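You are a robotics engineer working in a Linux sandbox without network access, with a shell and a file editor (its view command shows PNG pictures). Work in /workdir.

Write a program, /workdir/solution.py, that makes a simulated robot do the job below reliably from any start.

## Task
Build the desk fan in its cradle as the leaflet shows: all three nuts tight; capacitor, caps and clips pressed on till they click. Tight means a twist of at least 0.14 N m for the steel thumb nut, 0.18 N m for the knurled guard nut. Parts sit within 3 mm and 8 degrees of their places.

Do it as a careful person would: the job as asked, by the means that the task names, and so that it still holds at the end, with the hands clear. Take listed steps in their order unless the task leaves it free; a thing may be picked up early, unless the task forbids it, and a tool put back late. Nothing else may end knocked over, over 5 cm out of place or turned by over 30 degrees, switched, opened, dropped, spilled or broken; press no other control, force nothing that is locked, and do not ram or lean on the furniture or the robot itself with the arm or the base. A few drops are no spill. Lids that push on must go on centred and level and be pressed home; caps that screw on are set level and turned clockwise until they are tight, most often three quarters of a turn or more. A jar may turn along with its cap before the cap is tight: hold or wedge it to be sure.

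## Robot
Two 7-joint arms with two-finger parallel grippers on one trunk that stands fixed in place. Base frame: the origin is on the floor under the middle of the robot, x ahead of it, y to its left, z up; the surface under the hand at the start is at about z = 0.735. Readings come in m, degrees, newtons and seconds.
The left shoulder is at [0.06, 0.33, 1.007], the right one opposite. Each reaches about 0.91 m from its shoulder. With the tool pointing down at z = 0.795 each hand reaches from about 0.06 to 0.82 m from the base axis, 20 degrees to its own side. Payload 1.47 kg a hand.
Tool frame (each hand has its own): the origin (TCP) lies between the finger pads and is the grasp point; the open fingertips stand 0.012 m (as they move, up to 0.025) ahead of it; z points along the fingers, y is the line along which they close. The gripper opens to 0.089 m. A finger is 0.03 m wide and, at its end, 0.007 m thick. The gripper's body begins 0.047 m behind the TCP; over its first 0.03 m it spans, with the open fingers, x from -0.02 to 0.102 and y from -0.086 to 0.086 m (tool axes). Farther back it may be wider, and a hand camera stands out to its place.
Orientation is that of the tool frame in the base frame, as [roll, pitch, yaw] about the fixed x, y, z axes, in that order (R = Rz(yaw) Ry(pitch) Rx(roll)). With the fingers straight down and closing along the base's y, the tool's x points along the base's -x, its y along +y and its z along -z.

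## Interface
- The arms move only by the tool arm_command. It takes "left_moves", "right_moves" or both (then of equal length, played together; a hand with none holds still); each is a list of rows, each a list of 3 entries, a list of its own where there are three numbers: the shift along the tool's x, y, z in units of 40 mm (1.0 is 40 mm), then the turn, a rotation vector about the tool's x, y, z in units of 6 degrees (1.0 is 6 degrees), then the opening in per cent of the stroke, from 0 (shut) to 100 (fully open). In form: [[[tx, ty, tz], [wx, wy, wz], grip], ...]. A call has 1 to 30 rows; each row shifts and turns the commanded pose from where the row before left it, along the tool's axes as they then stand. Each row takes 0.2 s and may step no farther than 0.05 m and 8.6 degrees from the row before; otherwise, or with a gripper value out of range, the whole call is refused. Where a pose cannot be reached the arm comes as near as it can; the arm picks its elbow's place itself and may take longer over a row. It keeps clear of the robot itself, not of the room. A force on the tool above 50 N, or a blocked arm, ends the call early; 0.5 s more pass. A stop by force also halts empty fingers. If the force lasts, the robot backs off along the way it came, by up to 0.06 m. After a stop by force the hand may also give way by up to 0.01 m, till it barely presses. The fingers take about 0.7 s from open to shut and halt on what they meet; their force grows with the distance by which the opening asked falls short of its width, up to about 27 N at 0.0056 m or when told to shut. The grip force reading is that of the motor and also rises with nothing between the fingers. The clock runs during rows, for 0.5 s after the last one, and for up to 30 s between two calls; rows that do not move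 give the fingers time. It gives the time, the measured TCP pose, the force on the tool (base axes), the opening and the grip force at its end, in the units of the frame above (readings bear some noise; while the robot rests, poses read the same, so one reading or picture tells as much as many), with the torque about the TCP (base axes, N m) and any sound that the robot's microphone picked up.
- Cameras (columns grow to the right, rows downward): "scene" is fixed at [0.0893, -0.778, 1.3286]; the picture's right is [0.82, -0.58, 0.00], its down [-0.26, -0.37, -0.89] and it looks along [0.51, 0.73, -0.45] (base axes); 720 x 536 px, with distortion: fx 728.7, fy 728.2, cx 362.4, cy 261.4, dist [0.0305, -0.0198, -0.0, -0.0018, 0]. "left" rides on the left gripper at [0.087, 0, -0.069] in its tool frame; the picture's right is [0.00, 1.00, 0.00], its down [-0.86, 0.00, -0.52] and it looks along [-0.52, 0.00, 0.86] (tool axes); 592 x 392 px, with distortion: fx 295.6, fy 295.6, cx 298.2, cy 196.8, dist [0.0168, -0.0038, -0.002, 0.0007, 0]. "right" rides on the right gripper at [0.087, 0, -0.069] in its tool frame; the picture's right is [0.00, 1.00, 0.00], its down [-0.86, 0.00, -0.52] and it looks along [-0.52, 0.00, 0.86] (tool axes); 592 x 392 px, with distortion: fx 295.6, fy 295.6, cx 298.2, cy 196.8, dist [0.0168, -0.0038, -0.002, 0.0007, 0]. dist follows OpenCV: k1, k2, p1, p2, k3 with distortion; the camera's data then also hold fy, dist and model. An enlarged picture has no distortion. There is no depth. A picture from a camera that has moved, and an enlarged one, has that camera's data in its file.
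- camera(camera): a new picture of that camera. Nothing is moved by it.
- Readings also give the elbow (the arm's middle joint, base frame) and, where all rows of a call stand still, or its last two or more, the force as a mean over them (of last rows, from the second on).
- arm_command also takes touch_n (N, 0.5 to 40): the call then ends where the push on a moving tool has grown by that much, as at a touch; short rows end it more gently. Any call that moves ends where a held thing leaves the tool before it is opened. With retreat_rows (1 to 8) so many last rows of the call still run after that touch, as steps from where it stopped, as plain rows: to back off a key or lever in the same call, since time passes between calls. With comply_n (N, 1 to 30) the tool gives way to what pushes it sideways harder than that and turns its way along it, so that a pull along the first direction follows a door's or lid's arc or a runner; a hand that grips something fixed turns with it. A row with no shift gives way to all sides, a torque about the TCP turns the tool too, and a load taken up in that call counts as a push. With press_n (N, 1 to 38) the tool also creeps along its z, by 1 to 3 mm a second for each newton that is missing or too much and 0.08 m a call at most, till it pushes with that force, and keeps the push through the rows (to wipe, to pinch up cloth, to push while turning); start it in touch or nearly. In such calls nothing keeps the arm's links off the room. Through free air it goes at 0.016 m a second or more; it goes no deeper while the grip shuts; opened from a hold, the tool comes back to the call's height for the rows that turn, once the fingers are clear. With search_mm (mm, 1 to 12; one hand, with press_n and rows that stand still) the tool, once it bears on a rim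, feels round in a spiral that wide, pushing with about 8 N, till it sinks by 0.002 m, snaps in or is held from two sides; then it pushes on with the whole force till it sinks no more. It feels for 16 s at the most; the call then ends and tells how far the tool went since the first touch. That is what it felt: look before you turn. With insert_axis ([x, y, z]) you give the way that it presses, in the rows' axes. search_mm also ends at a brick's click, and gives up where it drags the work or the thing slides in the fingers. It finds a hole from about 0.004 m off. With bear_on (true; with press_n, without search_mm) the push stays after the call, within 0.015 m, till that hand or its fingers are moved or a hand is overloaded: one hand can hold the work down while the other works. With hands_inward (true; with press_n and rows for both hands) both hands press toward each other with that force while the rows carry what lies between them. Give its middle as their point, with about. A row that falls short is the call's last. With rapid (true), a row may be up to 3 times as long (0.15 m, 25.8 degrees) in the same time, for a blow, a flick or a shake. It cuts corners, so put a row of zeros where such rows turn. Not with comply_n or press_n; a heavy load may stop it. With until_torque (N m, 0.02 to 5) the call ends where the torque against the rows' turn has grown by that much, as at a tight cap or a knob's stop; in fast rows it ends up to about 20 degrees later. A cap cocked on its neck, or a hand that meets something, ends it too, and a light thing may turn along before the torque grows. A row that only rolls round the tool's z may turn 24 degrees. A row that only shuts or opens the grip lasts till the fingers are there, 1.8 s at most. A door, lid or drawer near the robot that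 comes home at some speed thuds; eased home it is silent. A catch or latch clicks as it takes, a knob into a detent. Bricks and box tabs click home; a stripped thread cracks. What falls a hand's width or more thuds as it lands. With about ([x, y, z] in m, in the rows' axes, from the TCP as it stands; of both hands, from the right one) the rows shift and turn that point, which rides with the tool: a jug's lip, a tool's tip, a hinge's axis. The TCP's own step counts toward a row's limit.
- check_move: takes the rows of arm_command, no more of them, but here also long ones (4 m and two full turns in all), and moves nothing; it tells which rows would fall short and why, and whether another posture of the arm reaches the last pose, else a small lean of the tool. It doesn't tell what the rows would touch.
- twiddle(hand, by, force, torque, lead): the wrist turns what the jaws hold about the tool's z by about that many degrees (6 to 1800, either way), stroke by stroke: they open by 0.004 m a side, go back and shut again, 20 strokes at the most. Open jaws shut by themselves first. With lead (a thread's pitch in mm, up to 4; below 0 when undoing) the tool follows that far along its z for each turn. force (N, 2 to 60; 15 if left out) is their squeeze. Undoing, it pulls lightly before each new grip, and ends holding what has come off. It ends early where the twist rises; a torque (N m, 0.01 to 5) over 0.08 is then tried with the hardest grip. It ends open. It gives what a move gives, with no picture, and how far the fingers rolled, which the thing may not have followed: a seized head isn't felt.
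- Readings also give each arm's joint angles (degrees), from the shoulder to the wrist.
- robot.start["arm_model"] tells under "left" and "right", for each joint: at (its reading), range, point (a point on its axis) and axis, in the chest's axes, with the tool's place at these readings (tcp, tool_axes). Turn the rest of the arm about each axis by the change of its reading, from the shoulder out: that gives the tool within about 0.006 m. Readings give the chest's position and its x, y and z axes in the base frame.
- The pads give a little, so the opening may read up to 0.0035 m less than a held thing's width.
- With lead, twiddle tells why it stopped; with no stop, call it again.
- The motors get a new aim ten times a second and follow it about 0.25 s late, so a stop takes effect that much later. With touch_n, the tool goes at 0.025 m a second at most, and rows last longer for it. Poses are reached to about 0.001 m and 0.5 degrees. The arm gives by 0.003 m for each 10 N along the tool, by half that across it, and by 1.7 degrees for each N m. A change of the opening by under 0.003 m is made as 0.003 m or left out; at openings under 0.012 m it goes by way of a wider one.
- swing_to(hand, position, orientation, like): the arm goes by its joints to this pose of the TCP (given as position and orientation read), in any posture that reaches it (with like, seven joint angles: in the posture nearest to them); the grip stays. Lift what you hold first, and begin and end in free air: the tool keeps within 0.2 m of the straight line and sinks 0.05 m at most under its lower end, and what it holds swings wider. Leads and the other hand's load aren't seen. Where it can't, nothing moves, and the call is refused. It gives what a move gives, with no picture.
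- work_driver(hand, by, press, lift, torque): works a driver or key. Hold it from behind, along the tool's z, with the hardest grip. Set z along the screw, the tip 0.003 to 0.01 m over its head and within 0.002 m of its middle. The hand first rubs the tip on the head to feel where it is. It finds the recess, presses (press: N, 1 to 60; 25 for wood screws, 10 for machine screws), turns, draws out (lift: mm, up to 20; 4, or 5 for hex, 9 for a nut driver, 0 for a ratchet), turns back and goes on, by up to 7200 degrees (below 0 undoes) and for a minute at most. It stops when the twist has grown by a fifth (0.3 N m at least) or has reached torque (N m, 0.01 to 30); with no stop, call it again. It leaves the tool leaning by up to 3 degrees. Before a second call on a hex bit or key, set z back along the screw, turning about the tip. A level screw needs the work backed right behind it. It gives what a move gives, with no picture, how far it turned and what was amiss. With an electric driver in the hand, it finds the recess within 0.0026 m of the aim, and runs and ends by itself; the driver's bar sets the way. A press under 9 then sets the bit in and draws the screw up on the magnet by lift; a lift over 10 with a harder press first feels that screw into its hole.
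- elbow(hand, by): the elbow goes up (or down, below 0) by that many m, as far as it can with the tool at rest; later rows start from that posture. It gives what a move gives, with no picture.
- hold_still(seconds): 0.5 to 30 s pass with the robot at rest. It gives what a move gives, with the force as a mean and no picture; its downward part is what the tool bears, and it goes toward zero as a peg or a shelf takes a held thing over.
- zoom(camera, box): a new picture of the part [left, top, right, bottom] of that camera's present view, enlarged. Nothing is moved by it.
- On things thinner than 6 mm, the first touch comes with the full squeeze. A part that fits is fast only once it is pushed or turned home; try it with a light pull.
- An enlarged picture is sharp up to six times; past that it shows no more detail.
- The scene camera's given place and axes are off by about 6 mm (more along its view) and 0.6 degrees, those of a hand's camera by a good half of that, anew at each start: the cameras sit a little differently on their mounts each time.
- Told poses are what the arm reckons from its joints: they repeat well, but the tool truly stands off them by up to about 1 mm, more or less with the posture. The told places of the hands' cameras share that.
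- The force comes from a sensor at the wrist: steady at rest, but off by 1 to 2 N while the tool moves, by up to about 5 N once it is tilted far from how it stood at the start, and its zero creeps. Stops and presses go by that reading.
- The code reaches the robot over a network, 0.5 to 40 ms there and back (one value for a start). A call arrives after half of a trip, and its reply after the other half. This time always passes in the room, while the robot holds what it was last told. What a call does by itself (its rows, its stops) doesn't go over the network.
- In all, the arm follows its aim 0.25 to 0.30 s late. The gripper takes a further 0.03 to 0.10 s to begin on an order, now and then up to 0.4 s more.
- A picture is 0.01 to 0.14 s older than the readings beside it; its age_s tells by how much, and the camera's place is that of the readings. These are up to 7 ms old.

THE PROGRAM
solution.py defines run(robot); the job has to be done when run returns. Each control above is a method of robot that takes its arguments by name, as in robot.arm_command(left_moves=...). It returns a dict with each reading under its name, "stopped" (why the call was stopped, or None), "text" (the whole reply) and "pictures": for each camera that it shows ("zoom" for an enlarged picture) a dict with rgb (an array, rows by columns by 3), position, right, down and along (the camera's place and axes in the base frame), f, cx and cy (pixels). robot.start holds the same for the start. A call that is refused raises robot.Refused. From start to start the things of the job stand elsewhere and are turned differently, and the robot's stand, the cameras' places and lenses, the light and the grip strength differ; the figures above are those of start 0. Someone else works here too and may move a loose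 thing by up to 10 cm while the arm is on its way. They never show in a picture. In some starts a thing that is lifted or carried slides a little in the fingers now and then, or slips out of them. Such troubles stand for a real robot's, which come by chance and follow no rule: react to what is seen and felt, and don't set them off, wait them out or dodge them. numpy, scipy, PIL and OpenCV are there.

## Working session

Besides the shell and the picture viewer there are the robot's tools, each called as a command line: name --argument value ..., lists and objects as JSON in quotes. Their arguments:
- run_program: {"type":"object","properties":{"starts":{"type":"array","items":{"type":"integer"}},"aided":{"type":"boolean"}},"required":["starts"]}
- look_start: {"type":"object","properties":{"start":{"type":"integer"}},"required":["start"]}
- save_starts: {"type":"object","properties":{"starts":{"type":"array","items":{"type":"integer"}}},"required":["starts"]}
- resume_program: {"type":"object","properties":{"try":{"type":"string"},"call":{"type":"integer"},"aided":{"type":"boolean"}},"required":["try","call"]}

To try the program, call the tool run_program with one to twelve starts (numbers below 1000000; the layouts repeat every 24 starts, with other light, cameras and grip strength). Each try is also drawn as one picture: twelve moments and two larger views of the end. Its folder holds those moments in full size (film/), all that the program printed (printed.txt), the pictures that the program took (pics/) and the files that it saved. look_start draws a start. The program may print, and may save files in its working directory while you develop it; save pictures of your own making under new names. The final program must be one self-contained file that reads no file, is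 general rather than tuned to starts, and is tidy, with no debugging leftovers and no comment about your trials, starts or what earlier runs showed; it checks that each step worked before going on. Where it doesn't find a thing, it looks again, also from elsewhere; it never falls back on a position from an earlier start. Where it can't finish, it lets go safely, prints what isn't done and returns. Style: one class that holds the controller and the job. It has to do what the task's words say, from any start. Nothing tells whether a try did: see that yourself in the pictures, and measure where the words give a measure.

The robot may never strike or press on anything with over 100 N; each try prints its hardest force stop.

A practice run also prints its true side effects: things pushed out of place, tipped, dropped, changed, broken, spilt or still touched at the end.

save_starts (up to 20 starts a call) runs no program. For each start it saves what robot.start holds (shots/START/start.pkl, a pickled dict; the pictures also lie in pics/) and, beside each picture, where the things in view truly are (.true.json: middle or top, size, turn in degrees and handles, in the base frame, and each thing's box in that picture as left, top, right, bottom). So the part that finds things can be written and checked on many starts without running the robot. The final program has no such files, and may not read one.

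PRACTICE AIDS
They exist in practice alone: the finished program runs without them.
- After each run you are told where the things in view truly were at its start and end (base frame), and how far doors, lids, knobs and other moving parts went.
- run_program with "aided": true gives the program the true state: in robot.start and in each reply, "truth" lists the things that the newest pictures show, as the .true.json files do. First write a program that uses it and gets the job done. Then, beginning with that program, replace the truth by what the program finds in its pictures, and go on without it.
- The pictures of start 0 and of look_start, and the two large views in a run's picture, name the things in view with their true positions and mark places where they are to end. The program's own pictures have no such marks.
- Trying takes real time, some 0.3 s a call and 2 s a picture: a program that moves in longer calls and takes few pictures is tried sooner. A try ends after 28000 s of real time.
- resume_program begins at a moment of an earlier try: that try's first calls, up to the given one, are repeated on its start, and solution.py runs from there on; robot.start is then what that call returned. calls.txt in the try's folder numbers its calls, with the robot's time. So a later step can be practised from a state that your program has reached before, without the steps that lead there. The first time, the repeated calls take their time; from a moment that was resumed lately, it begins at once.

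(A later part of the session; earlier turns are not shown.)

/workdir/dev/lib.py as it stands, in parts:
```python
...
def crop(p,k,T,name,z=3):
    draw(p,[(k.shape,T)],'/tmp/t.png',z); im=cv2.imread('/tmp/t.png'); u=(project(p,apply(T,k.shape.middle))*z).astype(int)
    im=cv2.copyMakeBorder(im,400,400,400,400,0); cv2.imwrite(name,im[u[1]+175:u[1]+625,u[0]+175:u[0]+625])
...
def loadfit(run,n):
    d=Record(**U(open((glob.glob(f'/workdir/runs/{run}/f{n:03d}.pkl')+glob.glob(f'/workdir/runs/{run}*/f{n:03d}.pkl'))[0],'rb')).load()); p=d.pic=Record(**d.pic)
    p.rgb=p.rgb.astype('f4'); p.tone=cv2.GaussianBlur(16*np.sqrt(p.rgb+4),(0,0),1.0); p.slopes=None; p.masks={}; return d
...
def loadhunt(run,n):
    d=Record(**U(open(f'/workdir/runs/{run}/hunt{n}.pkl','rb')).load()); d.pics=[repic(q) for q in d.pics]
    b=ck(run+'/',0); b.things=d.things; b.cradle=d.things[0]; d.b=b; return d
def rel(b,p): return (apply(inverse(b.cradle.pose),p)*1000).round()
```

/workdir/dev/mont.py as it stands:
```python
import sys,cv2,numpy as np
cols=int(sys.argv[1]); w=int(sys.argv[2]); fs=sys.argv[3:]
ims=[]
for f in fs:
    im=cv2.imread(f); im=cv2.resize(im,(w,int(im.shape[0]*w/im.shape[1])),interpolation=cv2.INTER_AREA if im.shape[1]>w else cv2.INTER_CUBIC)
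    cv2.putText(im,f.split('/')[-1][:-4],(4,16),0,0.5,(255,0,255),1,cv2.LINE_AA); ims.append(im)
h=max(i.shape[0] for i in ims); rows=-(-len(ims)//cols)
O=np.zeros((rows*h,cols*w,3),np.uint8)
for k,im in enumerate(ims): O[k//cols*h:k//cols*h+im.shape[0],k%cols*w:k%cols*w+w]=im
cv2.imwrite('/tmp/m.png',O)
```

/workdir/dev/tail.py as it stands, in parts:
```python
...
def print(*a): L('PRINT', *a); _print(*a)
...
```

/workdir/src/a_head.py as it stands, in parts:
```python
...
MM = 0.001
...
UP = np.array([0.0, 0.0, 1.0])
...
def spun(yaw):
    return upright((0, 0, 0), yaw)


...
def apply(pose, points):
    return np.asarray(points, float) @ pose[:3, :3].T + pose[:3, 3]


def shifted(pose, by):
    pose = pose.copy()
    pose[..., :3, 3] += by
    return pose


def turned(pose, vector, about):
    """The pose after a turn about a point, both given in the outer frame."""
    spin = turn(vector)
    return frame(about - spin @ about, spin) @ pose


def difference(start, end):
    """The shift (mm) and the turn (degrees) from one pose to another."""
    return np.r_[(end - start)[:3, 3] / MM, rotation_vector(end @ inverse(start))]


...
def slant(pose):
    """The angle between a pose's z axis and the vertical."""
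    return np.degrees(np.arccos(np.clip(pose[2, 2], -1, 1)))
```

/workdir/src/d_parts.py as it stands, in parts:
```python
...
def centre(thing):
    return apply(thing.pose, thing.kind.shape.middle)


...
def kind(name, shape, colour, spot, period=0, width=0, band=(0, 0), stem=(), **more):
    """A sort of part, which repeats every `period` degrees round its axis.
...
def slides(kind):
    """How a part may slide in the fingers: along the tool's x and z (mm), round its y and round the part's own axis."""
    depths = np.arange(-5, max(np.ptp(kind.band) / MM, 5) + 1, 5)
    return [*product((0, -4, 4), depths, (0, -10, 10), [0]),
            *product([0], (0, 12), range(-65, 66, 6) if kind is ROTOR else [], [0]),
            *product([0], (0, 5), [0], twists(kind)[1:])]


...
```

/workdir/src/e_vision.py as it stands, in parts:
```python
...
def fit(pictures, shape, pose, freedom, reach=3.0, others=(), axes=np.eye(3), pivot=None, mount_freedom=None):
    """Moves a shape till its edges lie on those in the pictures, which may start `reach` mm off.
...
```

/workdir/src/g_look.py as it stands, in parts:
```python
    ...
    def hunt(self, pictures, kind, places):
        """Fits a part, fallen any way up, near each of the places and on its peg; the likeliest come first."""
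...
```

```bash
cd /workdir; cat src/i_job.py; cat dev/mk; ls dev; cat dev/tail.py
```

```text
    # ------------------------------------------------------------ taking and placing

    def others(self, thing):
        return [other for other in self.things
                if other is not thing and np.linalg.norm((other.pose - thing.pose)[:3, 3]) < 0.22]

    def seated(self, kind):
        return next(thing for thing in self.things if thing.kind is kind and thing.seated)

    def refit(self, pictures, thing, freedom, reach, least=0.32, yaws=(0,), **options):
        """Measures a thing anew, close to where it was; tells whether the pictures show it there."""
        others, poses = self.others(thing), [thing.pose @ spun(yaw) for yaw in yaws]
        pose, support = best_fit(pictures, thing.kind.shape, poses, freedom, reach, others, **options)
        shown = support / thing.kind.clarity > least - 0.15 * colour_share(pictures, thing.kind, pose, others)
        if shown:
            thing.pose = pose
        return shown

    def take(self, thing, plan):
        """Grips a thing as planned, after a close look at it."""
        hand, kind = plan.hand, thing.kind
        self.take_turn(hand)
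        self.tried[hand].append(thing.pose @ plan.grip)
        hover, wide = shifted(thing.pose @ plan.grip, HOVER * UP), min(plan.opening + 0.02, STROKE)
        cramped = self.crowding(hover, wide, wide, self.obstacles(self.things, thing))
        self.opening[hand] = plan.opening if cramped else wide
        self.travel(hand, hover)
        self.errand = thing
        level = [3, 3, 0.5, 0, 0, 3 * (kind.period > 0 or 45 < slant(thing.pose) < 135)]
        if not self.refit([self.look_at(hand, kind, thing.pose)], thing, level, 4):
            raise RuntimeError(f"the {kind.name} is not where it was")
        self.opening[hand] = plan.opening
        self.move(hand, shifted(thing.pose @ plan.grip, 0.018 * UP), step=0.012)
        self.aim[hand] = self.tool[hand]
        touched = self.move(hand, thing.pose @ plan.grip, step=0.005, touch_n=6)
        if self.off(hand, thing.pose @ plan.grip) > (2.5 if touched else 3.5) * MM:
            raise RuntimeError(f"the fingers did not get down to the {kind.name}")
        if touched:
            self.rise(hand, 1.2 * MM)
        if not self.refit([self.look_at(hand, kind, thing.pose)], thing, level, 1.5):
            raise RuntimeError(f"the {kind.name} is not between the fingers")
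        self.play(hand, [0.0])
        gap = underside(thing) - TABLE
        thing.overrated = gap if gap < 3.5 * MM else 0
        thing.held, thing.width, thing.support = inverse(self.tool[hand]) @ thing.pose, self.width(hand), 0.5
        if not -4.5 * MM < thing.width - plan.way.width < 2 * MM:
            self.play(hand, [plan.opening])
            raise RuntimeError(f"the fingers did not close on the {kind.name}")
        self.load[hand] = thing

    def lift(self, hand):
        """Lifts the load; a rotor that was lying gets room to swing down."""
        load = self.load[hand]
        self.rise(hand, 0.02, step=0.007)
        if load.kind is ROTOR and slant(load.pose) > 45 and load.width < 0.02:
            self.move(hand, self.within_reach(hand, shifted(self.aim[hand], 0.06 * UP), ARM_LENGTH), step=0.02)
        self.weigh_up(hand)

    def weigh_up(self, hand):
        """Measures how the load sits in the fingers; tells whether it is seen there."""
        thing, kind = self.load[hand], self.load[hand].kind
        picture = self.look_at(hand, kind, self.tool[hand] @ thing.held)
        thing.pose, axes, pivot = picture.tool @ thing.held, picture.tool[:3, :3], apply(picture.tool, 0.02 * UP)
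        pose, support = fit([picture], kind.shape, thing.pose, [0.6, 1, 0.6, 0.7, 1.5, 1], 2, axes=axes, pivot=pivot)
        if kind is ROTOR or support < min(thing.support - 0.1, 0.45):
            starts = [shifted(turned(thing.pose @ spun(yaw), pitch * axes[:, 1], pivot), axes @ (x, 0, z) * MM)
                      for x, z, pitch, yaw in slides(kind)]
            slid = max((fit([picture], kind.shape, start, [2, 1, 3, 2, 6, 5], 5, axes=axes, pivot=pivot)
                        for start in starts), key=lambda result: result[1])
            pose, support = slid if slid[1] > support + 0.03 else (pose, support)
        seen = support > 0.3 * kind.clarity
        if seen:
            thing.pose, thing.held, thing.support = pose, inverse(picture.tool) @ pose, support
        return seen

    def tool_for(self, hand, goal):
        """The tool pose that brings the load to a pose."""
        return goal @ inverse(self.load[hand].held)

    def height(self, hand):
        """How high the base of the load is above the bench."""
        load = self.load[hand]
        return (self.tool[hand] @ load.held)[2, 3] - load.overrated - TABLE

    def let_go(self, hand, opening):
        self.load[hand] = None
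        self.play(hand, [opening])

    def set_down(self, hand, goal, opening):
        """Sets the load down on the bench."""
        thing = self.load[hand]
        self.travel(hand, shifted(self.tool_for(hand, goal), 0.014 * UP))
        self.weigh_up(hand)
        self.move(hand, shifted(self.tool_for(hand, goal), -1 * MM * UP), step=0.003, touch_n=3)
        self.let_go(hand, opening)
        thing.pose = shifted(goal, (centre(thing) - apply(goal, thing.kind.shape.middle)) * (1, 1, 0))
        thing.pose[2, 3] -= underside(thing) - TABLE
        self.rise(hand, HOVER)
        if not self.refit([self.look_at(hand, thing.kind, thing.pose)], thing, [3, 3, 0.5, 0, 0, 3], 3):
            raise RuntimeError(f"the {thing.kind.name} did not stay as it was set down")
        self.errand = None

    def sight(self, hand, step):
        """How the part that carries the peg or hole stands off its due place, as this camera has it from here."""
        host = self.seated(step.host)
        mouth = apply(self.seat(step), (step.entry - step.seat[2, 3]) * UP)
        picture = self.look(hand, mouth, max(step.kind.shape.radius + 0.015, 0.05))
        play = [1, 1, 0] if host.kind is ROTOR else [0, 0, 0.3 if host is self.cradle else 1.5]
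        pose, support = fit([picture], host.kind.shape, host.pose, [1, 1, 0.4] + play, 3, self.others(host),
                            pivot=host.pose[:3, 3])
        return pose @ inverse(host.pose) if support > 0.25 else np.eye(4)

    def lower(self, step, plan):
        """Brings the load over its peg or hole and lowers it till it bears."""
        hand, drift = plan.hand, np.eye(4)

        def at(height):
            level = TABLE + height + self.load[hand].overrated
            place = np.r_[apply(drift, np.r_[plan.goal[:2, 3], level])[:2], level]
            return self.tool_for(hand, frame(place, turn(bearing(drift[:3, 0]) * UP) @ plan.goal[:3, :3]))

        self.travel(hand, at(step.entry + CLEARANCE))
        if not self.weigh_up(hand):
            raise RuntimeError(f"the {step.kind.name} is not seen in the fingers")
        drift = self.sight(hand, step)
        self.move(hand, at(step.entry + 0.011))
        if not self.move(hand, at(step.entry + 4 * MM), step=2 * MM, touch_n=5):
            self.aim[hand] = self.tool[hand]
            count = int((step.entry - step.release) / 0.004) + 4
            heights = np.linspace(step.entry + 4 * MM, step.release - 3 * MM, count)
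            self.play(hand, [at(height) for height in heights[1:]], touch_n=6)

    def insert(self, step, plan):
        """Takes the load to its seat, feeling for the way in where it catches."""
        hand, self.clicked = plan.hand, False
        on_peg = self.depth(step, self.load[hand]) < np.inf
        if not on_peg:
            self.lift(hand)
        for attempt in range(3 + on_peg):
            if attempt or not on_peg:
                self.lower(step, plan)
            if self.height(hand) > step.release + 2.5 * MM:
                self.press(hand, 8, search_mm=3)
            if self.height(hand) < step.release + 2.5 * MM:
                return
            self.rise(hand, step.entry + CLEARANCE - self.height(hand), step=0.008)
        raise RuntimeError(f"the {step.kind.name} would not go home")

    def press(self, hand, force, rows=2, **options):
        """Presses straight down."""
        down = -self.aim[hand][2, :3]
        self.play(hand, [self.aim[hand]] * rows, press_n=force, insert_axis=down.tolist(), **options)

    def click_home(self, step, hand):
        for force in (10, 15, 20, 26, 32):
            if not self.clicked:
                self.press(hand, force, rows=5)
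        if not self.clicked:
            raise RuntimeError(f"the {step.kind.name} did not click")

    def screw(self, step, hand):
        """Turns a nut down in strokes of the wrist that keep the fingers' links off the rotor's shaft.

        The pads slip on a nut not far above its due torque, so the last strokes ask for less and less of a margin.
        """
        kind, seat, shoulder = step.kind, self.seat(step), self.shoulder[hand]
        tips = seat[:3, 3] + 5 * MM * UP
        grips = [frame(tips + tip_reach(kind.width) * UP, seat[:3, :3] @ tool_axes(side)) for side in (0, 180)]
        middle = min(grips, key=lambda grip: abs(wrist_turn(shoulder, grip)))
        leaning = np.degrees(max(stretch(shoulder, middle) - ARM_LENGTH + 0.01, 0) / WRIST_BACK)
        middle = turned(middle, leaning * heading(bearing(wrist_line(shoulder, middle)) - 90), tips)
        opening = kind.width + 5 * MM

        def stroke(start, end, pace):
            return [middle @ spun(angle) for angle in np.linspace(start, end, int(abs(end - start) / pace) + 2)]

        def angle():
            return bearing((inverse(middle) @ self.aim[hand])[:3, 0])

        def regrip():
            self.play(hand, [opening] + stroke(angle(), -65, 23)[1:] + [0.0])
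            if self.width(hand) < kind.width - 4.5 * MM:
                raise RuntimeError(f"the {kind.name} is not on its thread")

        self.load[hand] = None
        self.play(hand, [opening] + self.line(hand, self.aim[hand], middle, step=0.005))
        self.aim[hand] = shifted(self.aim[hand], (self.tool[hand] - self.aim[hand])[:3, 3] / 2)
        for _ in range(32):
            regrip()
            if self.play(hand, stroke(-65, 65, 23)[1:], until_torque=0.11):
                for margin in (1.4, 1.3, 1.2, 1.1):
                    regrip()
                    if self.play(hand, stroke(-65, 35, 4)[1:], until_torque=margin * step.finish):
                        return self.play(hand, [opening] + stroke(angle(), 0, 23)[1:])
        raise RuntimeError(f"the {kind.name} does not get tight")

    # ------------------------------------------------------------ the job

    def relay(self, thing, plan):
        self.take(thing, plan)
        self.lift(plan.hand)
        self.set_down(plan.hand, plan.goal, plan.opening)

    def lay_out(self):
        """Moves the parts that could not be taken to their seats when their turn comes, while there is still room."""
        for step, thing, scene in self.foresee():
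            for _ in range(4):
                thing.ready = thing.ready or self.plan_step(step, thing, thing.pose, scene) is not None
                plan = None if thing.ready else self.plan_relay(step, thing, self.things, scene)
                if plan is None:
                    break
                self.relay(thing, plan)

    def make_room(self, step, thing):
        """Moves away a part that keeps the hand from a thing."""
        tree, rest = cKDTree(apply(thing.pose, thing.kind.shape.skin)), self.things
        near = [(tree.query(apply(other.pose, other.kind.shape.skin))[0].min(), later, other, scene)
                for later, other, scene in self.foresee() if other is not thing]
        for _, later, other, scene in sorted(near, key=lambda entry: entry[0])[:3]:
            rest = without(rest, other)
            if self.plan_step(step, thing, thing.pose, rest) or self.plan_relay(step, thing, rest, rest):
                plan = self.plan_relay(later, other, self.things, scene)
                if plan:
                    return self.relay(other, plan)
        self.errand = thing
        raise RuntimeError(f"there is no room to take the {thing.kind.name}")

    def prepare(self, step):
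        """A step's part and the plan for it, after moving whatever has to be moved first."""
        for _ in range(5):
            self.lay_out()
            thing = self.part_for(step, self.things)
            if thing is None:
                raise RuntimeError(f"the {step.kind.name} was not found")
            plan = self.plan_step(step, thing, thing.pose, self.things)
            if plan:
                return thing, plan
            if not thing.ready:
                self.make_room(step, thing)
            thing.ready = False
        raise RuntimeError(f"there is no way to take the {step.kind.name} to its seat")

    def fit_part(self, step):
        """Takes a step's part to its seat, makes it fast, and looks whether it sits there."""
        kind, thing = step.kind, self.part_for(step, self.things)
        if thing and (not step.finish or self.secured is step) and self.depth(step, thing) < SEATED:
            return self.book(step, thing)
        if kind is FRONT_GUARD:
            self.measure_twist()
        thing, plan = self.prepare(step)
        hand = plan.hand
        self.take(thing, plan)
        self.insert(step, plan)
        if step.finish == "click":
            self.click_home(step, hand)
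        if step.finish in (None, "click"):
            self.let_go(hand, plan.opening)
        else:
            self.screw(step, hand)
        self.secured = step
        self.rise(hand, 0.05)
        thing.pose = shifted(plan.goal, (step.seat[2, 3] - step.release) * UP)
        picture = self.look_at(hand, kind, thing.pose)
        seen = self.refit([picture], thing, [0.6, 0.6, 3, 2, 2, 2], 3, 0.46, twists(kind), pivot=thing.pose[:3, 3])
        if not seen or self.depth(step, thing) > SEATED:
            raise RuntimeError(f"the {kind.name} is not seen on its seat")
        self.book(step, thing)

    def book(self, step, thing):
        """Counts a part as fitted."""
        thing.pose = upright(self.seat(step)[:3, 3], bearing(thing.pose[:3, 0]))
        thing.seated, self.errand, self.tried = True, None, {hand: [] for hand in HANDS}

    def empty_hand(self):
        """Sets down what the working hand still holds, and lifts the hand clear."""
        hand = self.working
        if hand is None:
            return
        thing = self.load[hand]
        if not thing and self.opening[hand] == 0 and self.width(hand) > 2 * MM:
            self.play(hand, [self.width(hand) + 6 * MM])
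        self.rise(hand, 0.05)
        if thing:
            foot = np.r_[centre(thing)[:2], underside(thing) - TABLE]
            goals = [shifted(thing.pose, spot - foot) for spot in self.free_spots(thing)]
            goal = min(goals, key=lambda goal: self.strain(hand, self.tool_for(hand, goal)[None], HOVER)[0])
            self.set_down(hand, goal, thing.width + 0.01)

    def recover(self, step):
        """After a setback: empties the hand, and finds the part that was being handled and any that it has moved."""
        self.empty_hand()
        lost = self.errand
        if lost:
            self.things = without(self.things, lost)
            pictures = self.circle_round(np.r_[centre(lost)[:2], (TABLE + centre(lost)[2]) / 2], 0.13)
            moved = [thing for thing in self.things if not thing.seated and self.missing(pictures, thing)]
            self.things, self.errand = without(self.things, *moved), None
            for thing in [lost] + moved:
                self.retrieve(thing.kind, pictures, thing)
        elif not self.part_for(step, self.things):
            self.retrieve(step.kind, [])

    def persist(self, step):
        """Does a step, with new tries after setbacks."""
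        for attempt in range(8):
            try:
                if attempt:
                    self.recover(step)
                return self.fit_part(step)
            except self.setbacks as setback:
                print(f"Setback: {setback}.")
        raise RuntimeError(f"the {step.kind.name} could not be fitted")

    def build(self):
        try:
            self.get_bearings()
            for step in JOB:
                self.persist(step)
            print("The fan is built.")
        except self.setbacks as failure:
            print(f"Stopped: {failure}. Not fitted:", ", ".join(step.kind.name for step in self.steps_left()))
        try:
            self.empty_hand()
            if self.working:
                self.park(self.working)
        except self.setbacks as failure:
            print(f"The hand could not be parked: {failure}.")


def run(robot):
    FanBuilder(robot).build()
#!/bin/bash
# dev/mk [last] [run-dir checkpoint[:first]] [extra]
cd /workdir; cat src/*.py dev/tail.py > solution.py; python3 -m py_compile solution.py || exit 1
python3 - "$@" <<'P'
import sys,json,re
a=sys.argv[1:]; c={}
if a: c['last']=int(a[0])
if len(a)>2:
    k=a[2].split(':')
    c['ck']=f'/workdir/runs/{a[1]}/ck_{k[0]}.pkl'; c['first']=int(k[-1])
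    print(re.findall(f'== checkpoint {k[0]} call.*',open(f'/workdir/runs/{a[1]}/log.txt').read()))
if len(a)>3: c['extra']=a[3]
import os
c.update(json.loads(os.environ.get('CFG','{}')))
open('/workdir/solution.py','a').write(f'_CFG = {c!r}\n')
P
base.py
cfg.json
cradle1.pkl
ed.py
ev
ex
fit_cradle.py
fit_cradle2.py
fit_parts.py
lg
lib.py
lint.py
ls
mc.py
mk
mont.py
off.py
pl.py
probe.py
st.py
sv.py
t_arm.py
t_survey.py
tail.py
things10.pkl
things11.pkl
things16.pkl
things23.pkl
things4.pkl
things5.pkl
things7.pkl
things8.pkl
x.py


# ======== dev tail
import pickle, json, os, time, traceback
cv2.setNumThreads(1)
np.set_printoptions(precision=1, suppress=True, linewidth=200)
_log = open('log.txt', 'w', buffering=1)
def L(*a): _log.write(' '.join(f'{x:.2f}' if isinstance(x, float) else str(x) for x in a) + '\n')
_K = {k.name: k for k in LOOSE + [CRADLE]}
class Spy:
    def __init__(s, r, n=0): s.r, s.n, s.start, s.Refused = r, n, r.start, r.Refused
    def __getattr__(s, name):
        def call(**kw):
            s.n += 1
            out = getattr(s.r, name)(**kw)
            if out.get('truth') and name == 'zoom': _T.append(out['truth'])
            if name not in ('zoom', 'camera', 'check_move'):
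                h = kw.get('hand') or ('left' if 'left_moves' in kw else 'right')
                opt = {k: v for k, v in kw.items() if k not in ('left_moves', 'right_moves', 'like', 'position', 'orientation', 'hand', 'insert_axis')}
                extra = {k: v for k, v in out.items() if k not in ('text', 'pictures', 'truth', 'clock', 'stopped', 'chest position', 'chest axes', 'stops so far') and not k.startswith(('left', 'right', 'stopped'))}
                L(f'    #{s.n}', name[:5], h[0], len(kw.get(h + '_moves', [])), opt or '', 't', out['clock'], np.array(out[h + '_position']) * 1000, 'F', out[h + '_contact_force'], 'T', out[h + '_ft_torque'][2], 'az', round(out[h + '_orientation'][2]), 'j3', round(out[h + '_joint angles'][2]), 'w', round(out[h + '_width'] * 1000, 1), out[h + '_gripper_force'], (out['stopped'] or '').replace('it sank and bears again, or is held from two sides', 'SANK').replace('the force on the tool changed by as much as was asked', 'TOUCH').split('; the commanded')[0], extra or '')
                if name == 'twiddle': L('      ', ' | '.join(x for x in out['text'].split('\n') if not x.startswith(('left_', 'right_', 'chest', 'clock'))))
            elif out.get('heard'): L('HEARD in zoom', out['heard'])
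            return out
        return call
class P(pickle.Pickler):
    def persistent_id(s, o): return o.name if isinstance(o, Record) and hasattr(o, 'spot') else None
class U(pickle.Unpickler):
    def persistent_load(s, n): return _K[n]
def checkpoint(b, name):
    for t in b.things: t.__dict__.pop('picture', None)
    d = {k: v for k, v in b.__dict__.items() if k not in ('robot', 'setbacks')}; d['n'] = b.robot.n
    P(open(f'ck_{name}.pkl', 'wb')).dump(d); L(f'== checkpoint {name} call {b.robot.n}')
_fit, _count, _B = fit, [0], [None]
def fit(pictures, shape, pose, freedom, reach=3.0, others=(), **kw):
    show = kw.pop('show', 0); out, sup = show or _fit(pictures, shape, pose, freedom, reach, others, **kw); kw['show'] = show
    if traceback.extract_stack()[-2].name not in ('likeness', 'hunt', '_ret', '<listcomp>', '<genexpr>', 'missing') or kw.pop('show', 0):
        ax = kw.get('axes', np.eye(3)); kind = next((k for k in _K.values() if k.shape is shape), None); _count[0] += 1
        pv = apply(inverse(pose), kw['pivot']) if kw.get('pivot') is not None else shape.middle
        rel = apply(inverse(_B[0].cradle.pose), out[:3, 3]) * 1000
        L(f'  fit{_count[0]}', next(f.name for f in traceback.extract_stack()[::-1] if f.name not in ('fit', 'refit', 'best_fit', '_wu')), kind and kind.name, 'sup', float(sup), 'col', float(colour_share(pictures, kind, out, others)) if kind else '', 'd', (apply(out, pv) - apply(pose, pv)) @ ax * 1000, rotation_vector(out @ inverse(pose)) @ ax, 'at', rel, 'slant', float(slant(out)))
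        p = pictures[-1]; im = p.rgb[:, :, ::-1].astype('u1').copy()
        for u in outline(p, shape, out, others)[1]: cv2.circle(im, tuple(int(a * 16) for a in u), 14, (255, 0, 255), -1, cv2.LINE_AA, 4)
        cv2.imwrite(f'f{_count[0]:03d}.jpg', im)
        P(open(f'f{_count[0]:03d}.pkl', 'wb')).dump(dict(pic={k: (v.astype('u1') if k == 'rgb' else v) for k, v in p.__dict__.items() if k not in ('tone', 'slopes', 'masks')}, kind=kind, pose=pose, out=out, others=[Record(kind=o.kind, pose=o.pose) for o in others], cradle=_B[0].cradle.pose))
    return out, sup
_best_fit = best_fit
def best_fit(pictures, shape, poses, *a, **k): return fit(pictures, shape, poses[0], *a, **k, show=_best_fit(pictures, shape, poses, *a, **k))
_weigh = FanBuilder.weigh_up
def _wu(self, hand):
    t = self.load[hand]; h0 = t.held; t0 = time.time(); out = _weigh(self, hand); d = difference(h0, t.held)
    if not out or np.abs(d).max() > 2.5: L('  SLID', t.kind.name, out, float(t.support), d, f'{time.time() - t0:.0f}s')
    return out
FanBuilder.weigh_up = _wu
def _wrap(name, show):
    f = getattr(FanBuilder, name)
    def g(self, *a, **k):
        t0 = time.time(); out = f(self, *a, **k); L(' ', name, f'{time.time() - t0:.0f}s', *show(self, a, out)); return out
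    setattr(FanBuilder, name, g)
_wrap('insert', lambda b, a, o: ['height', b.height(a[1].hand) * 1000])
_wrap('plan_relay', lambda b, a, o: [a[1].kind.name, o and (o.goal[:2, 3] * 1000, round(slant(o.goal)))])
_wrap('calibrate', lambda b, a, o: [a[0], o[:3, 3] * 1000, float(bearing(o[:3, 0])), b.mount[a[0]][:3, 3] * 1000, rotation_vector(b.mount[a[0]]).round(2).tolist()])
_ns = [0]
def _stock(b, a, o):
    _ns[0] += 1
    P(open(f'survey{_ns[0]}.pkl', 'wb')).dump(dict(things=b.things, pics=[{k: (v.astype('u1') if k == 'rgb' else v) for k, v in p.__dict__.items() if k not in ('tone', 'slopes', 'masks')} for p in a[0]]))
    return ['; '.join(f'{t.kind.name} {t.score:.2f} {(centre(t)[:2] * 1000).round()} {slant(t.pose):.0f}' for t in b.things if not t.seated)]
_wrap('take_stock', _stock)
_T = []
def _dump(ps): return [{k: (v.astype('u1') if k == 'rgb' else v) for k, v in p.__dict__.items() if k not in ('tone', 'slopes', 'masks')} for p in ps]
_nh = [0]; _hunt = FanBuilder.hunt
def _h(self, pictures, kind, places):
    t0 = time.time(); out = _hunt(self, pictures, kind, places); _nh[0] += 1
    P(open(f'hunt{_nh[0]}.pkl', 'wb')).dump(dict(things=self.things, pics=_dump(pictures), kind=kind, places=places, out=out, truth=_truth(self, kind), lost=self.__dict__.get('_lost')))
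    L(f'  hunt{_nh[0]}', kind.name, len(pictures), f'{time.time() - t0:.0f}s', '; '.join(f'{t.score:.2f} {(apply(inverse(self.cradle.pose), centre(t)) * 1000).round()} s{slant(t.pose):.0f}' for t in out[:3]))
    return out
FanBuilder.hunt = _h
def _truth(b, kind):
    word = {'rear guard': 'rear', 'front guard': 'front', 'guard nut': 'guard nut', 'guard clip': 'clip', 'badge cap': 'badge', 'spinner cap': 'spinner'}.get(kind.name, kind.name.split()[-1])
    if kind is NUT: word = 'thumb nut'
    seen = {}
    for T in _T:
        for t in (T['things'] if isinstance(T, dict) else T):
            if word in t['name'] and all(np.linalg.norm(centre(o) - t['centre']) > 0.008 for o in b.things if o.kind is kind): seen = t
    return seen
_retrieve = FanBuilder.retrieve
def _ret(self, kind, pictures, *a):
    n = len(self.things); _retrieve(self, kind, pictures, *a)
    got = self.things.pop() if len(self.things) > n else None; t = _truth(self, kind)
    L('  RETRIEVE', kind.name, got and ((apply(inverse(self.cradle.pose), centre(got)) * 1000).round(), round(slant(got.pose)), round(float(got.score), 2)), 'TRUE', t and ((apply(inverse(self.cradle.pose), t['centre']) * 1000).round(), t.get('tilt'), t.get('yaw')))
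    tilt = t and t.get('tilt', 0)
    if t and _cfg.get('help') and (not got or np.linalg.norm(centre(got) - t['centre']) > 0.006 or min(abs(slant(got.pose) - tilt), abs(180 - slant(got.pose) - tilt) + 999 * (not reversible(kind))) > 15):
        c = np.array(t['centre']) + (TABLE - 0.735) * UP; close = self.circle_round(c, max(kind.shape.radius + 0.012, 0.03)); others = self.others(Record(pose=frame(c)))
        R = [turn(tilt * heading(a)) @ turn(y * UP) for a in range(0, 360, 15)[:1 + 99 * (5 < tilt < 175)] for y in range(0, kind.period or 1, 10)]
        S = best_seeds(close, kind, [frame(c - r @ kind.shape.middle, r) for r in R], np.zeros((1, 3)), 1.5 * MM)[:6]
        pose, sup = max([fit(close, kind.shape, s, [2, 2, 2, 3, 3, 8], 3, others) for s in S], key=lambda r: r[1])
        _nh[0] += 1; got = loose(kind, pose, sup); self.read_label(close, got)
        P(open(f'hunt{_nh[0]}.pkl', 'wb')).dump(dict(things=self.things, pics=_dump(close), kind=kind, places=[c], out=[got], truth=t))
        L(f'  HELPED hunt{_nh[0]}', float(sup), round(slant(got.pose)))
    if got: self.things.append(got)
FanBuilder.retrieve = _ret
_recover = FanBuilder.recover
def _rec(self, step):
    _T.clear(); self._lost = self.errand and self.errand.pose; _recover(self, step)
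FanBuilder.recover = _rec
_play = FanBuilder.play; _rng = np.random.default_rng(); _drops = {}
def _pl(self, hand, rows, **options):
    load = self.load[hand]
    if load and _cfg.get('drop') and len(JOB) - len(self.steps_left()) >= _cfg.get('from', 0) and load.kind.name not in _cfg.get('spare', '') and not options and self.opening[hand] == 0 and all(np.ndim(r) for r in rows) and _drops.get(id(self.steps_left()[0]), 0) < _cfg.get('most', 1):
        near = [np.linalg.norm((r @ load.held - self.cradle.pose)[:2, 3]) < 0.04 + load.kind.shape.radius for r in rows]
        hits = [k for k in range(len(rows)) if _rng.random() < _cfg['drop'] * (1 + _cfg.get('near', 0) * near[k])]
        if hits:
            k = hits[0]; key = id(self.steps_left()[0]); _drops[key] = _drops.get(key, 0) + 1
            L('  DROP', load.kind.name, 'at', (apply(inverse(self.cradle.pose), (rows[k] @ load.held)[:3, 3]) * 1000).round(), 'row', k, 'of', len(rows))
            part, steps, before = rows[:k + 3], [], self.aim[hand]
            for j, row in enumerate(part + [part[-1]] * 2):
                st = inverse(before) @ row; before = row
                steps.append([(st[:3, 3] / 0.04).tolist(), (rotation_vector(st) / 6).tolist(), 100 * (load.width + 0.008) / STROKE if j >= k else 0.0])
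            while steps: self.note(self.robot.arm_command(**{hand + '_moves': steps[:30]})); steps = steps[30:]
            self.aim[hand] = before; self.load[hand] = None; _play(self, hand, [shifted(before, 0.01 * UP)]); load.pose = before @ load.held
            raise RuntimeError(f'the {load.kind.name} was dropped on purpose')
    return _play(self, hand, rows, **options)
FanBuilder.play = _pl
_print = print
def print(*a): L('PRINT', *a); _print(*a)
_take = FanBuilder.take
def _t(self, thing, o):
    L(' take', thing.kind.name, centre(thing) * 1000, (o.hand, round(float(o.cost), 1), o.way.tilt, o.way.offset, float(o.way.floor * 1000), 'open', round(o.opening * 1000), 'az', round(attitude(thing.pose @ o.grip)[1]), round(attitude(o.goal @ o.grip)[1])))
    return _take(self, thing, o)
FanBuilder.take = _t
_persist = FanBuilder.persist
def _p(self, step):
    i = next(k for k, s in enumerate(JOB) if s is step)
    if i < _cfg.get('first', 0) or i >= _cfg.get('last', 99): return
    if not _cfg.get('ck') and i == 0: checkpoint(self, 0)
    L('STEP', i, step.kind.name, 'clock', self.reading['clock'], 'real', round(time.time() - _t0))
    try: _persist(self, step)
    except RuntimeError as e:
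        if not _cfg.get('skip') or among(step.kind, STATOR, ROTOR, BELL): raise
        L('SKIPPED', e); self.empty_hand(); t = self.part_for(step, self.things)
        if t: self.things = [o for o in self.things if o is not t]
        self.things.append(Record(kind=step.kind, pose=self.cradle.pose @ step.seat, seated=True)); self.errand = None
    checkpoint(self, i + 1)
FanBuilder.persist = _p
def run(robot):
    global _cfg, _t0
    cfg = _cfg = _CFG; _t0 = time.time()
    if cfg.get('ck'):
        d = U(open(cfg['ck'], 'rb')).load(); b = FanBuilder.__new__(FanBuilder); n = d.pop('n'); b.setbacks = (RuntimeError, ValueError, robot.Refused); b.secured = None; b.tried = {h: [] for h in HANDS}; b.twist = 0.0; b.__dict__.update(d); b.robot = Spy(robot, n); b.tool = {}; b.note(robot.start if 'left_position' in robot.start else b.reading)
        b.get_bearings = lambda: b.__dict__.pop('get_bearings')
    else: b = FanBuilder(Spy(robot))
    _B[0] = b
    try:
        if cfg.get('extra'): exec(open(cfg['extra']).read(), dict(globals(), b=b))
        else: b.build()
    except Exception:
        L(traceback.format_exc()); _print(traceback.format_exc()[-300:])
    L('END clock', b.reading['clock'], 'real', round(time.time() - _t0))
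```

```bash
cd /workdir; cat > /tmp/t1.py <<'E'
exec(open('/workdir/dev/lib.py').read())
for n in (1,3):
    d=loadhunt('027_start46',n); t0=time.time()
    out=d.b.hunt(d.pics,d.kind,d.places)
    print(n,d.kind.name,len(d.pics),[rel(d.b,p) for p in d.places],round(time.time()-t0),[(round(t.score,2),rel(d.b,centre(t)),round(slant(t.pose))) for t in out[:4]])
E
OMP_NUM_THREADS=1 timeout 550 python3 /tmp/t1.py; grep -n "hunt\|RETRIEVE" runs/027_start46/log.txt | head -20
```

```text
1 thrust collar 5 [array([-109.,  105.,    5.]), array([-112.,   93.,    8.]), array([-121.,  102.,    5.]), array([-100.,   96.,    5.]), array([-61.,  48.,  20.]), array([-64.,  57.,  11.])] 9 [(np.float64(0.61), array([-110.,  103.,    6.]), 0), (np.float64(0.16), array([-66.,  50.,  26.]), 90), (np.float64(0.15), array([ -1.,  -1., 137.]), 4), (np.float64(0.04), array([-62.,  62.,  18.]), 55)]
3 propeller 5 [array([ 88.,  68., 125.]), array([ 96., -28., 141.])] 12 [(np.float64(0.19), array([ -1.,  -1., 130.]), 4), (np.float64(0.02), array([63., -2., 10.]), 0)]
257:  hunt1 thrust collar 5 10s 0.61 [-110.  103.    6.] s0; 0.17 [-66.  59.  25.] s90; 0.15 [ -1.  -2. 139.] s4
267:  hunt2 thrust collar 5 5s 0.65 [-110.  103.    6.] s0
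268:  RETRIEVE thrust collar (array([-110.,  103.,    6.]), 0, 0.65) TRUE {}
612:  hunt3 propeller 5 9s 0.18 [ -0.  -1. 131.] s2; 0.05 [66. 53.  9.] s0
631:  hunt4 propeller 16 3s 0.21 [  1.  -2. 128.] s10; 0.09 [-395.  139.    9.] s0; 0.05 [ 73. -30.   9.] s0
641:  hunt5 propeller 5 8s 0.16 [ -0.  -0. 139.] s3; 0.13 [  5. -22.  25.] s0
664:  hunt6 propeller 16 3s 0.17 [ -1.  -0. 123.] s3; 0.08 [-415.  154.    9.] s0; 0.05 [82. -5.  9.] s0
665:  RETRIEVE propeller None TRUE {}
688:  hunt7 propeller 16 3s 0.20 [  1.  -1. 128.] s9; 0.09 [-395.  138.    9.] s0; 0.08 [ 97.  56. 151.] s45
698:  hunt8 propeller 5 10s 0.15 [ -0.  -0. 139.] s3; 0.12 [ 12. -14.  25.] s0
721:  hunt9 propeller 16 3s 0.17 [ 71.  -8. 167.] s55; 0.08 [-416.  155.    9.] s0; 0.05 [82. -6.  9.] s0
722:  RETRIEVE propeller None TRUE {}
745:  hunt10 propeller 16 5s 0.21 [  1.  -1. 127.] s10; 0.09 [-395.  138.    9.] s0; 0.05 [ 73. -30.   9.] s0
755:  hunt11 propeller 5 10s 0.15 [ -0.  -0. 139.] s4; 0.13 [  5. -23.  25.] s0
778:  hunt12 propeller 16 3s 0.17 [ 71.  -8. 168.] s55; 0.08 [-417.  155.    9.] s0; 0.05 [ 74. -16.   9.] s0
779:  RETRIEVE propeller None TRUE {}
802:  hunt13 propeller 16 5s 0.21 [  1.  -1. 127.] s10; 0.09 [-395.  139.    9.] s0; 0.05 [ 73. -39.   9.] s0
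812:  hunt14 propeller 5 10s 0.15 [  0.  -0. 139.] s4; 0.12 [ 12. -14.  25.] s0
835:  hunt15 propeller 16 5s 0.17 [ 71.  -9. 167.] s55; 0.09 [-411.  141.    9.] s0; 0.05 [82. -5.  9.] s0
836:  RETRIEVE propeller None TRUE {}
```

```bash
cd /workdir; cat > /tmp/t2.py <<'E'
exec(open('/workdir/dev/lib.py').read())
for run,n in (('027_start31',134),('027_start31',136),('027_start43',84),('027_start29',121)):
    d=loadfit(run,n); kind=d.kind; p=d.pic; t0=time.time()
    axes, pivot = p.tool[:3,:3], apply(p.tool,0.02*UP)
    pose,support=fit([p],kind.shape,d.pose,[0.6, 1, 0.6, 0.7, 1.5, 1], 2, axes=axes, pivot=pivot)
    starts = [shifted(turned(d.pose @ spun(yaw), pitch * axes[:, 1], pivot), axes @ (x, 0, z) * MM) for x, z, pitch, yaw in slides(kind)]
    slid = max((fit([p], kind.shape, start, [2, 1, 3, 2, 6, 5], 5, axes=axes, pivot=pivot) for start in starts), key=lambda r: r[1])
    print(run,n,kind.name,round(support,2),len(starts),round(slid[1],2),difference(d.pose,slid[0]),round(time.time()-t0,1))
    crop(p,kind,slid[0],f'/tmp/c{n}.png',1)
E
OMP_NUM_THREADS=1 timeout 550 python3 /tmp/t2.py; grep -n "fit13[3-7] " runs/027_start31/log.txt
```

```text
027_start31 134 end bell 0.28 56 0.5 [ 1.4  -0.03 -0.1  -0.23 -2.29 13.56] 2.5
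027_start31 136 end bell 0.35 56 0.53 [ 0.59 -0.13  0.39  0.25 -0.51 14.41] 3.1
027_start43 84 rotor 0.3 107 0.51 [  1.83  -1.58 -19.09  -0.96  -1.44   0.06] 3.1
027_start29 121 guard clip 0.09 36 0.22 [ -4.26  -4.86   7.79  -0.46  -0.63 -10.34] 0.6
391:  fit133 sight rotor sup 0.62 col 0.83 d [-0.1  0.4 -0.1] [-0.1 -0.1  0. ] at [ 0.4  0.1 21.4] slant 0.15
398:  fit134 weigh_up end bell sup 0.28 col 0.00 d [0.1 0.2 0. ] [-0.9  2.   0.4] at [  0.6  -1.5 157.2] slant 2.39
399:  fit135 sight rotor sup 0.59 col 0.88 d [-0.4  0.3 -0.1] [ 0.2 -0.2  0. ] at [ 0.3  0.4 21.4] slant 0.27
406:  fit136 fit_part end bell sup 0.32 col 1.00 d [ 0.4 -0.3  0.3] [ 0.2 -0.2  1.2] at [-0.3 -0.4 72.6] slant 0.31
413:  fit137 take thumb nut sup 0.56 col 1.00 d [-1.1 -0.1  0.1] [0. 0. 0.] at [-133.   -73.4    0.1] slant 0.00
```

```bash
cd /workdir; cat > /tmp/t1.py <<'E'
exec(open('/workdir/dev/lib.py').read())
d=loadhunt('027_start46',3)
for i,p in enumerate(d.pics): cv2.imwrite(f'/tmp/h{i}.png',p.rgb[:,:,::-1].astype('u1'))
E
OMP_NUM_THREADS=1 python3 /tmp/t1.py; python3 dev/mont.py 3 600 /tmp/h[0-4].png; sed -n 585,612p runs/027_start46/log.txt | cut -c1-220
```

```text
PRINT Setback: the propeller has slipped out of the fingers.
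    #519 arm_c l 5  t 1048.40 [583.   76.4 982.4] F [0.2, 0.0, -0.5] T 0.02 az -15 j3 -16 w 0.00 22.90  
    #520 arm_c l 1  t 1050.00 [ 583.1   76.  1021.7] F [0.1, 0.2, 0.0] T 0.02 az -15 j3 -16 w 0.00 22.50  
    #521 swing l 0  t 1051.20 [ 582.7   76.5 1021.8] F [0.1, 0.1, -0.3] T 0.02 az -15 j3 0 w 0.00 22.70  
    #522 arm_c l 25  t 1058.20 [546.9 128.  955.7] F [0.1, 0.4, -0.2] T 0.02 az 124 j3 -13 w 88.80 0.00  
    #524 arm_c l 16  t 1062.00 [622.8 123.5 956.1] F [-0.1, 0.3, -0.3] T 0.01 az 49 j3 -4 w 88.80 0.20  
    #526 arm_c l 16  t 1065.80 [637.7  48.6 955.6] F [0.1, -0.2, -0.8] T 0.00 az -26 j3 7 w 88.80 0.10  
    #528 arm_c l 16  t 1069.60 [569.9  14.9 956.6] F [0.2, 0.0, -0.5] T 0.02 az -101 j3 19 w 88.80 0.00  
    #530 arm_c l 2  t 1070.70 [569.7  14.6 995. ] F [0.2, 0.1, -0.7] T 0.02 az -101 j3 20 w 88.80 0.00  
    #531 swing l 0  t 1071.80 [570.6  14.8 996. ] F [0.3, -0.2, -0.3] T 0.03 az -101 j3 0 w 88.80 0.00  
    #532 arm_c l 16  t 1075.60 [520.   72.6 956.4] F [0.5, 0.1, -0.2] T 0.04 az -176 j3 9 w 88.80 0.00  
  fit140 missing wooden stand sup 0.50 col 0.95 d [ 1.3 -1.7  0.2] [-0.  0. -0.] at [-136.4 -166.1    0.1] slant 0.00
  fit141 missing wooden stand sup 0.59 col 1.00 d [ 1.  -1.7  0.1] [-0. -0.  0.] at [-136.4 -165.8    0. ] slant 0.00
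  fit142 missing badge cap sup 0.46 col 1.00 d [ 0.  -0.4 -0. ] [-0.  0.  0.] at [139.4  53.    0. ] slant 0.00
  fit143 missing badge cap sup 0.31 col 1.00 d [0.2 1.1 0.1] [ 0. -0. -0.] at [140.9  52.9   0.1] slant 0.00
  fit144 missing badge cap sup 0.46 col 1.00 d [0.5 0.4 0.1] [ 0. -0. -0.] at [140.1  52.6   0.1] slant 0.00
  fit145 missing spinner cap sup 0.49 col 1.00 d [ 1.7 -2.7  0.1] [-0. -0. -0.] at [  96.2 -127.     0.1] slant 0.00
  fit146 missing spinner cap sup 0.48 col 1.00 d [ 0. -2. -0.] [ 0. -0.  0.] at [  96.9 -125.3   -0. ] slant 0.00
  fit147 missing spinner cap sup 0.41 col 1.00 d [ 1.2 -1.  -0. ] [-0. -0. -0.] at [  97.9 -126.5   -0. ] slant 0.00
  fit148 missing spinner cap sup 0.11 col 0.00 d [-2.   0.2 -0.1] [-0. -0. -0.] at [  99.1 -123.3   -0.1] slant 0.00
  fit149 missing guard clip sup 0.28 col 0.60 d [1.4 0.4 0. ] [-0. -0. -0.] at [-175.3  -90.3    0.1] slant 0.00
  fit150 missing guard clip sup 0.40 col 1.00 d [-0.3 -2.1  0.1] [-0. -0. -0.] at [-177.8  -88.6    0.2] slant 0.00
  fit151 missing guard clip sup 0.33 col 1.00 d [ 0.2 -0.5  0. ] [ 0. -0.  0.] at [-176.2  -89.1    0.1] slant 0.00
  fit152 missing guard clip sup 0.38 col 1.00 d [ 0.3 -1.9  0.1] [-0.  0.  0.] at [-55.2 136.4   0.1] slant 0.00
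  fit153 missing guard clip sup 0.10 col 0.00 d [ 0.1 -2.9  0.1] [ 0.  0. -0.] at [-56.1 136.6   0.1] slant 0.00
  fit154 missing guard clip sup 0.30 col 1.00 d [ 0.3 -1.4  0. ] [ 0.  0. -0.] at [-54.7 136.4  -0. ] slant 0.00
  fit155 missing guard clip sup 0.43 col 1.00 d [-0.1 -0.9 -0. ] [0. 0. 0.] at [-54.2 136.8  -0. ] slant 0.00
  hunt3 propeller 5 9s 0.18 [ -0.  -1. 131.] s2; 0.05 [66. 53.  9.] s0
```

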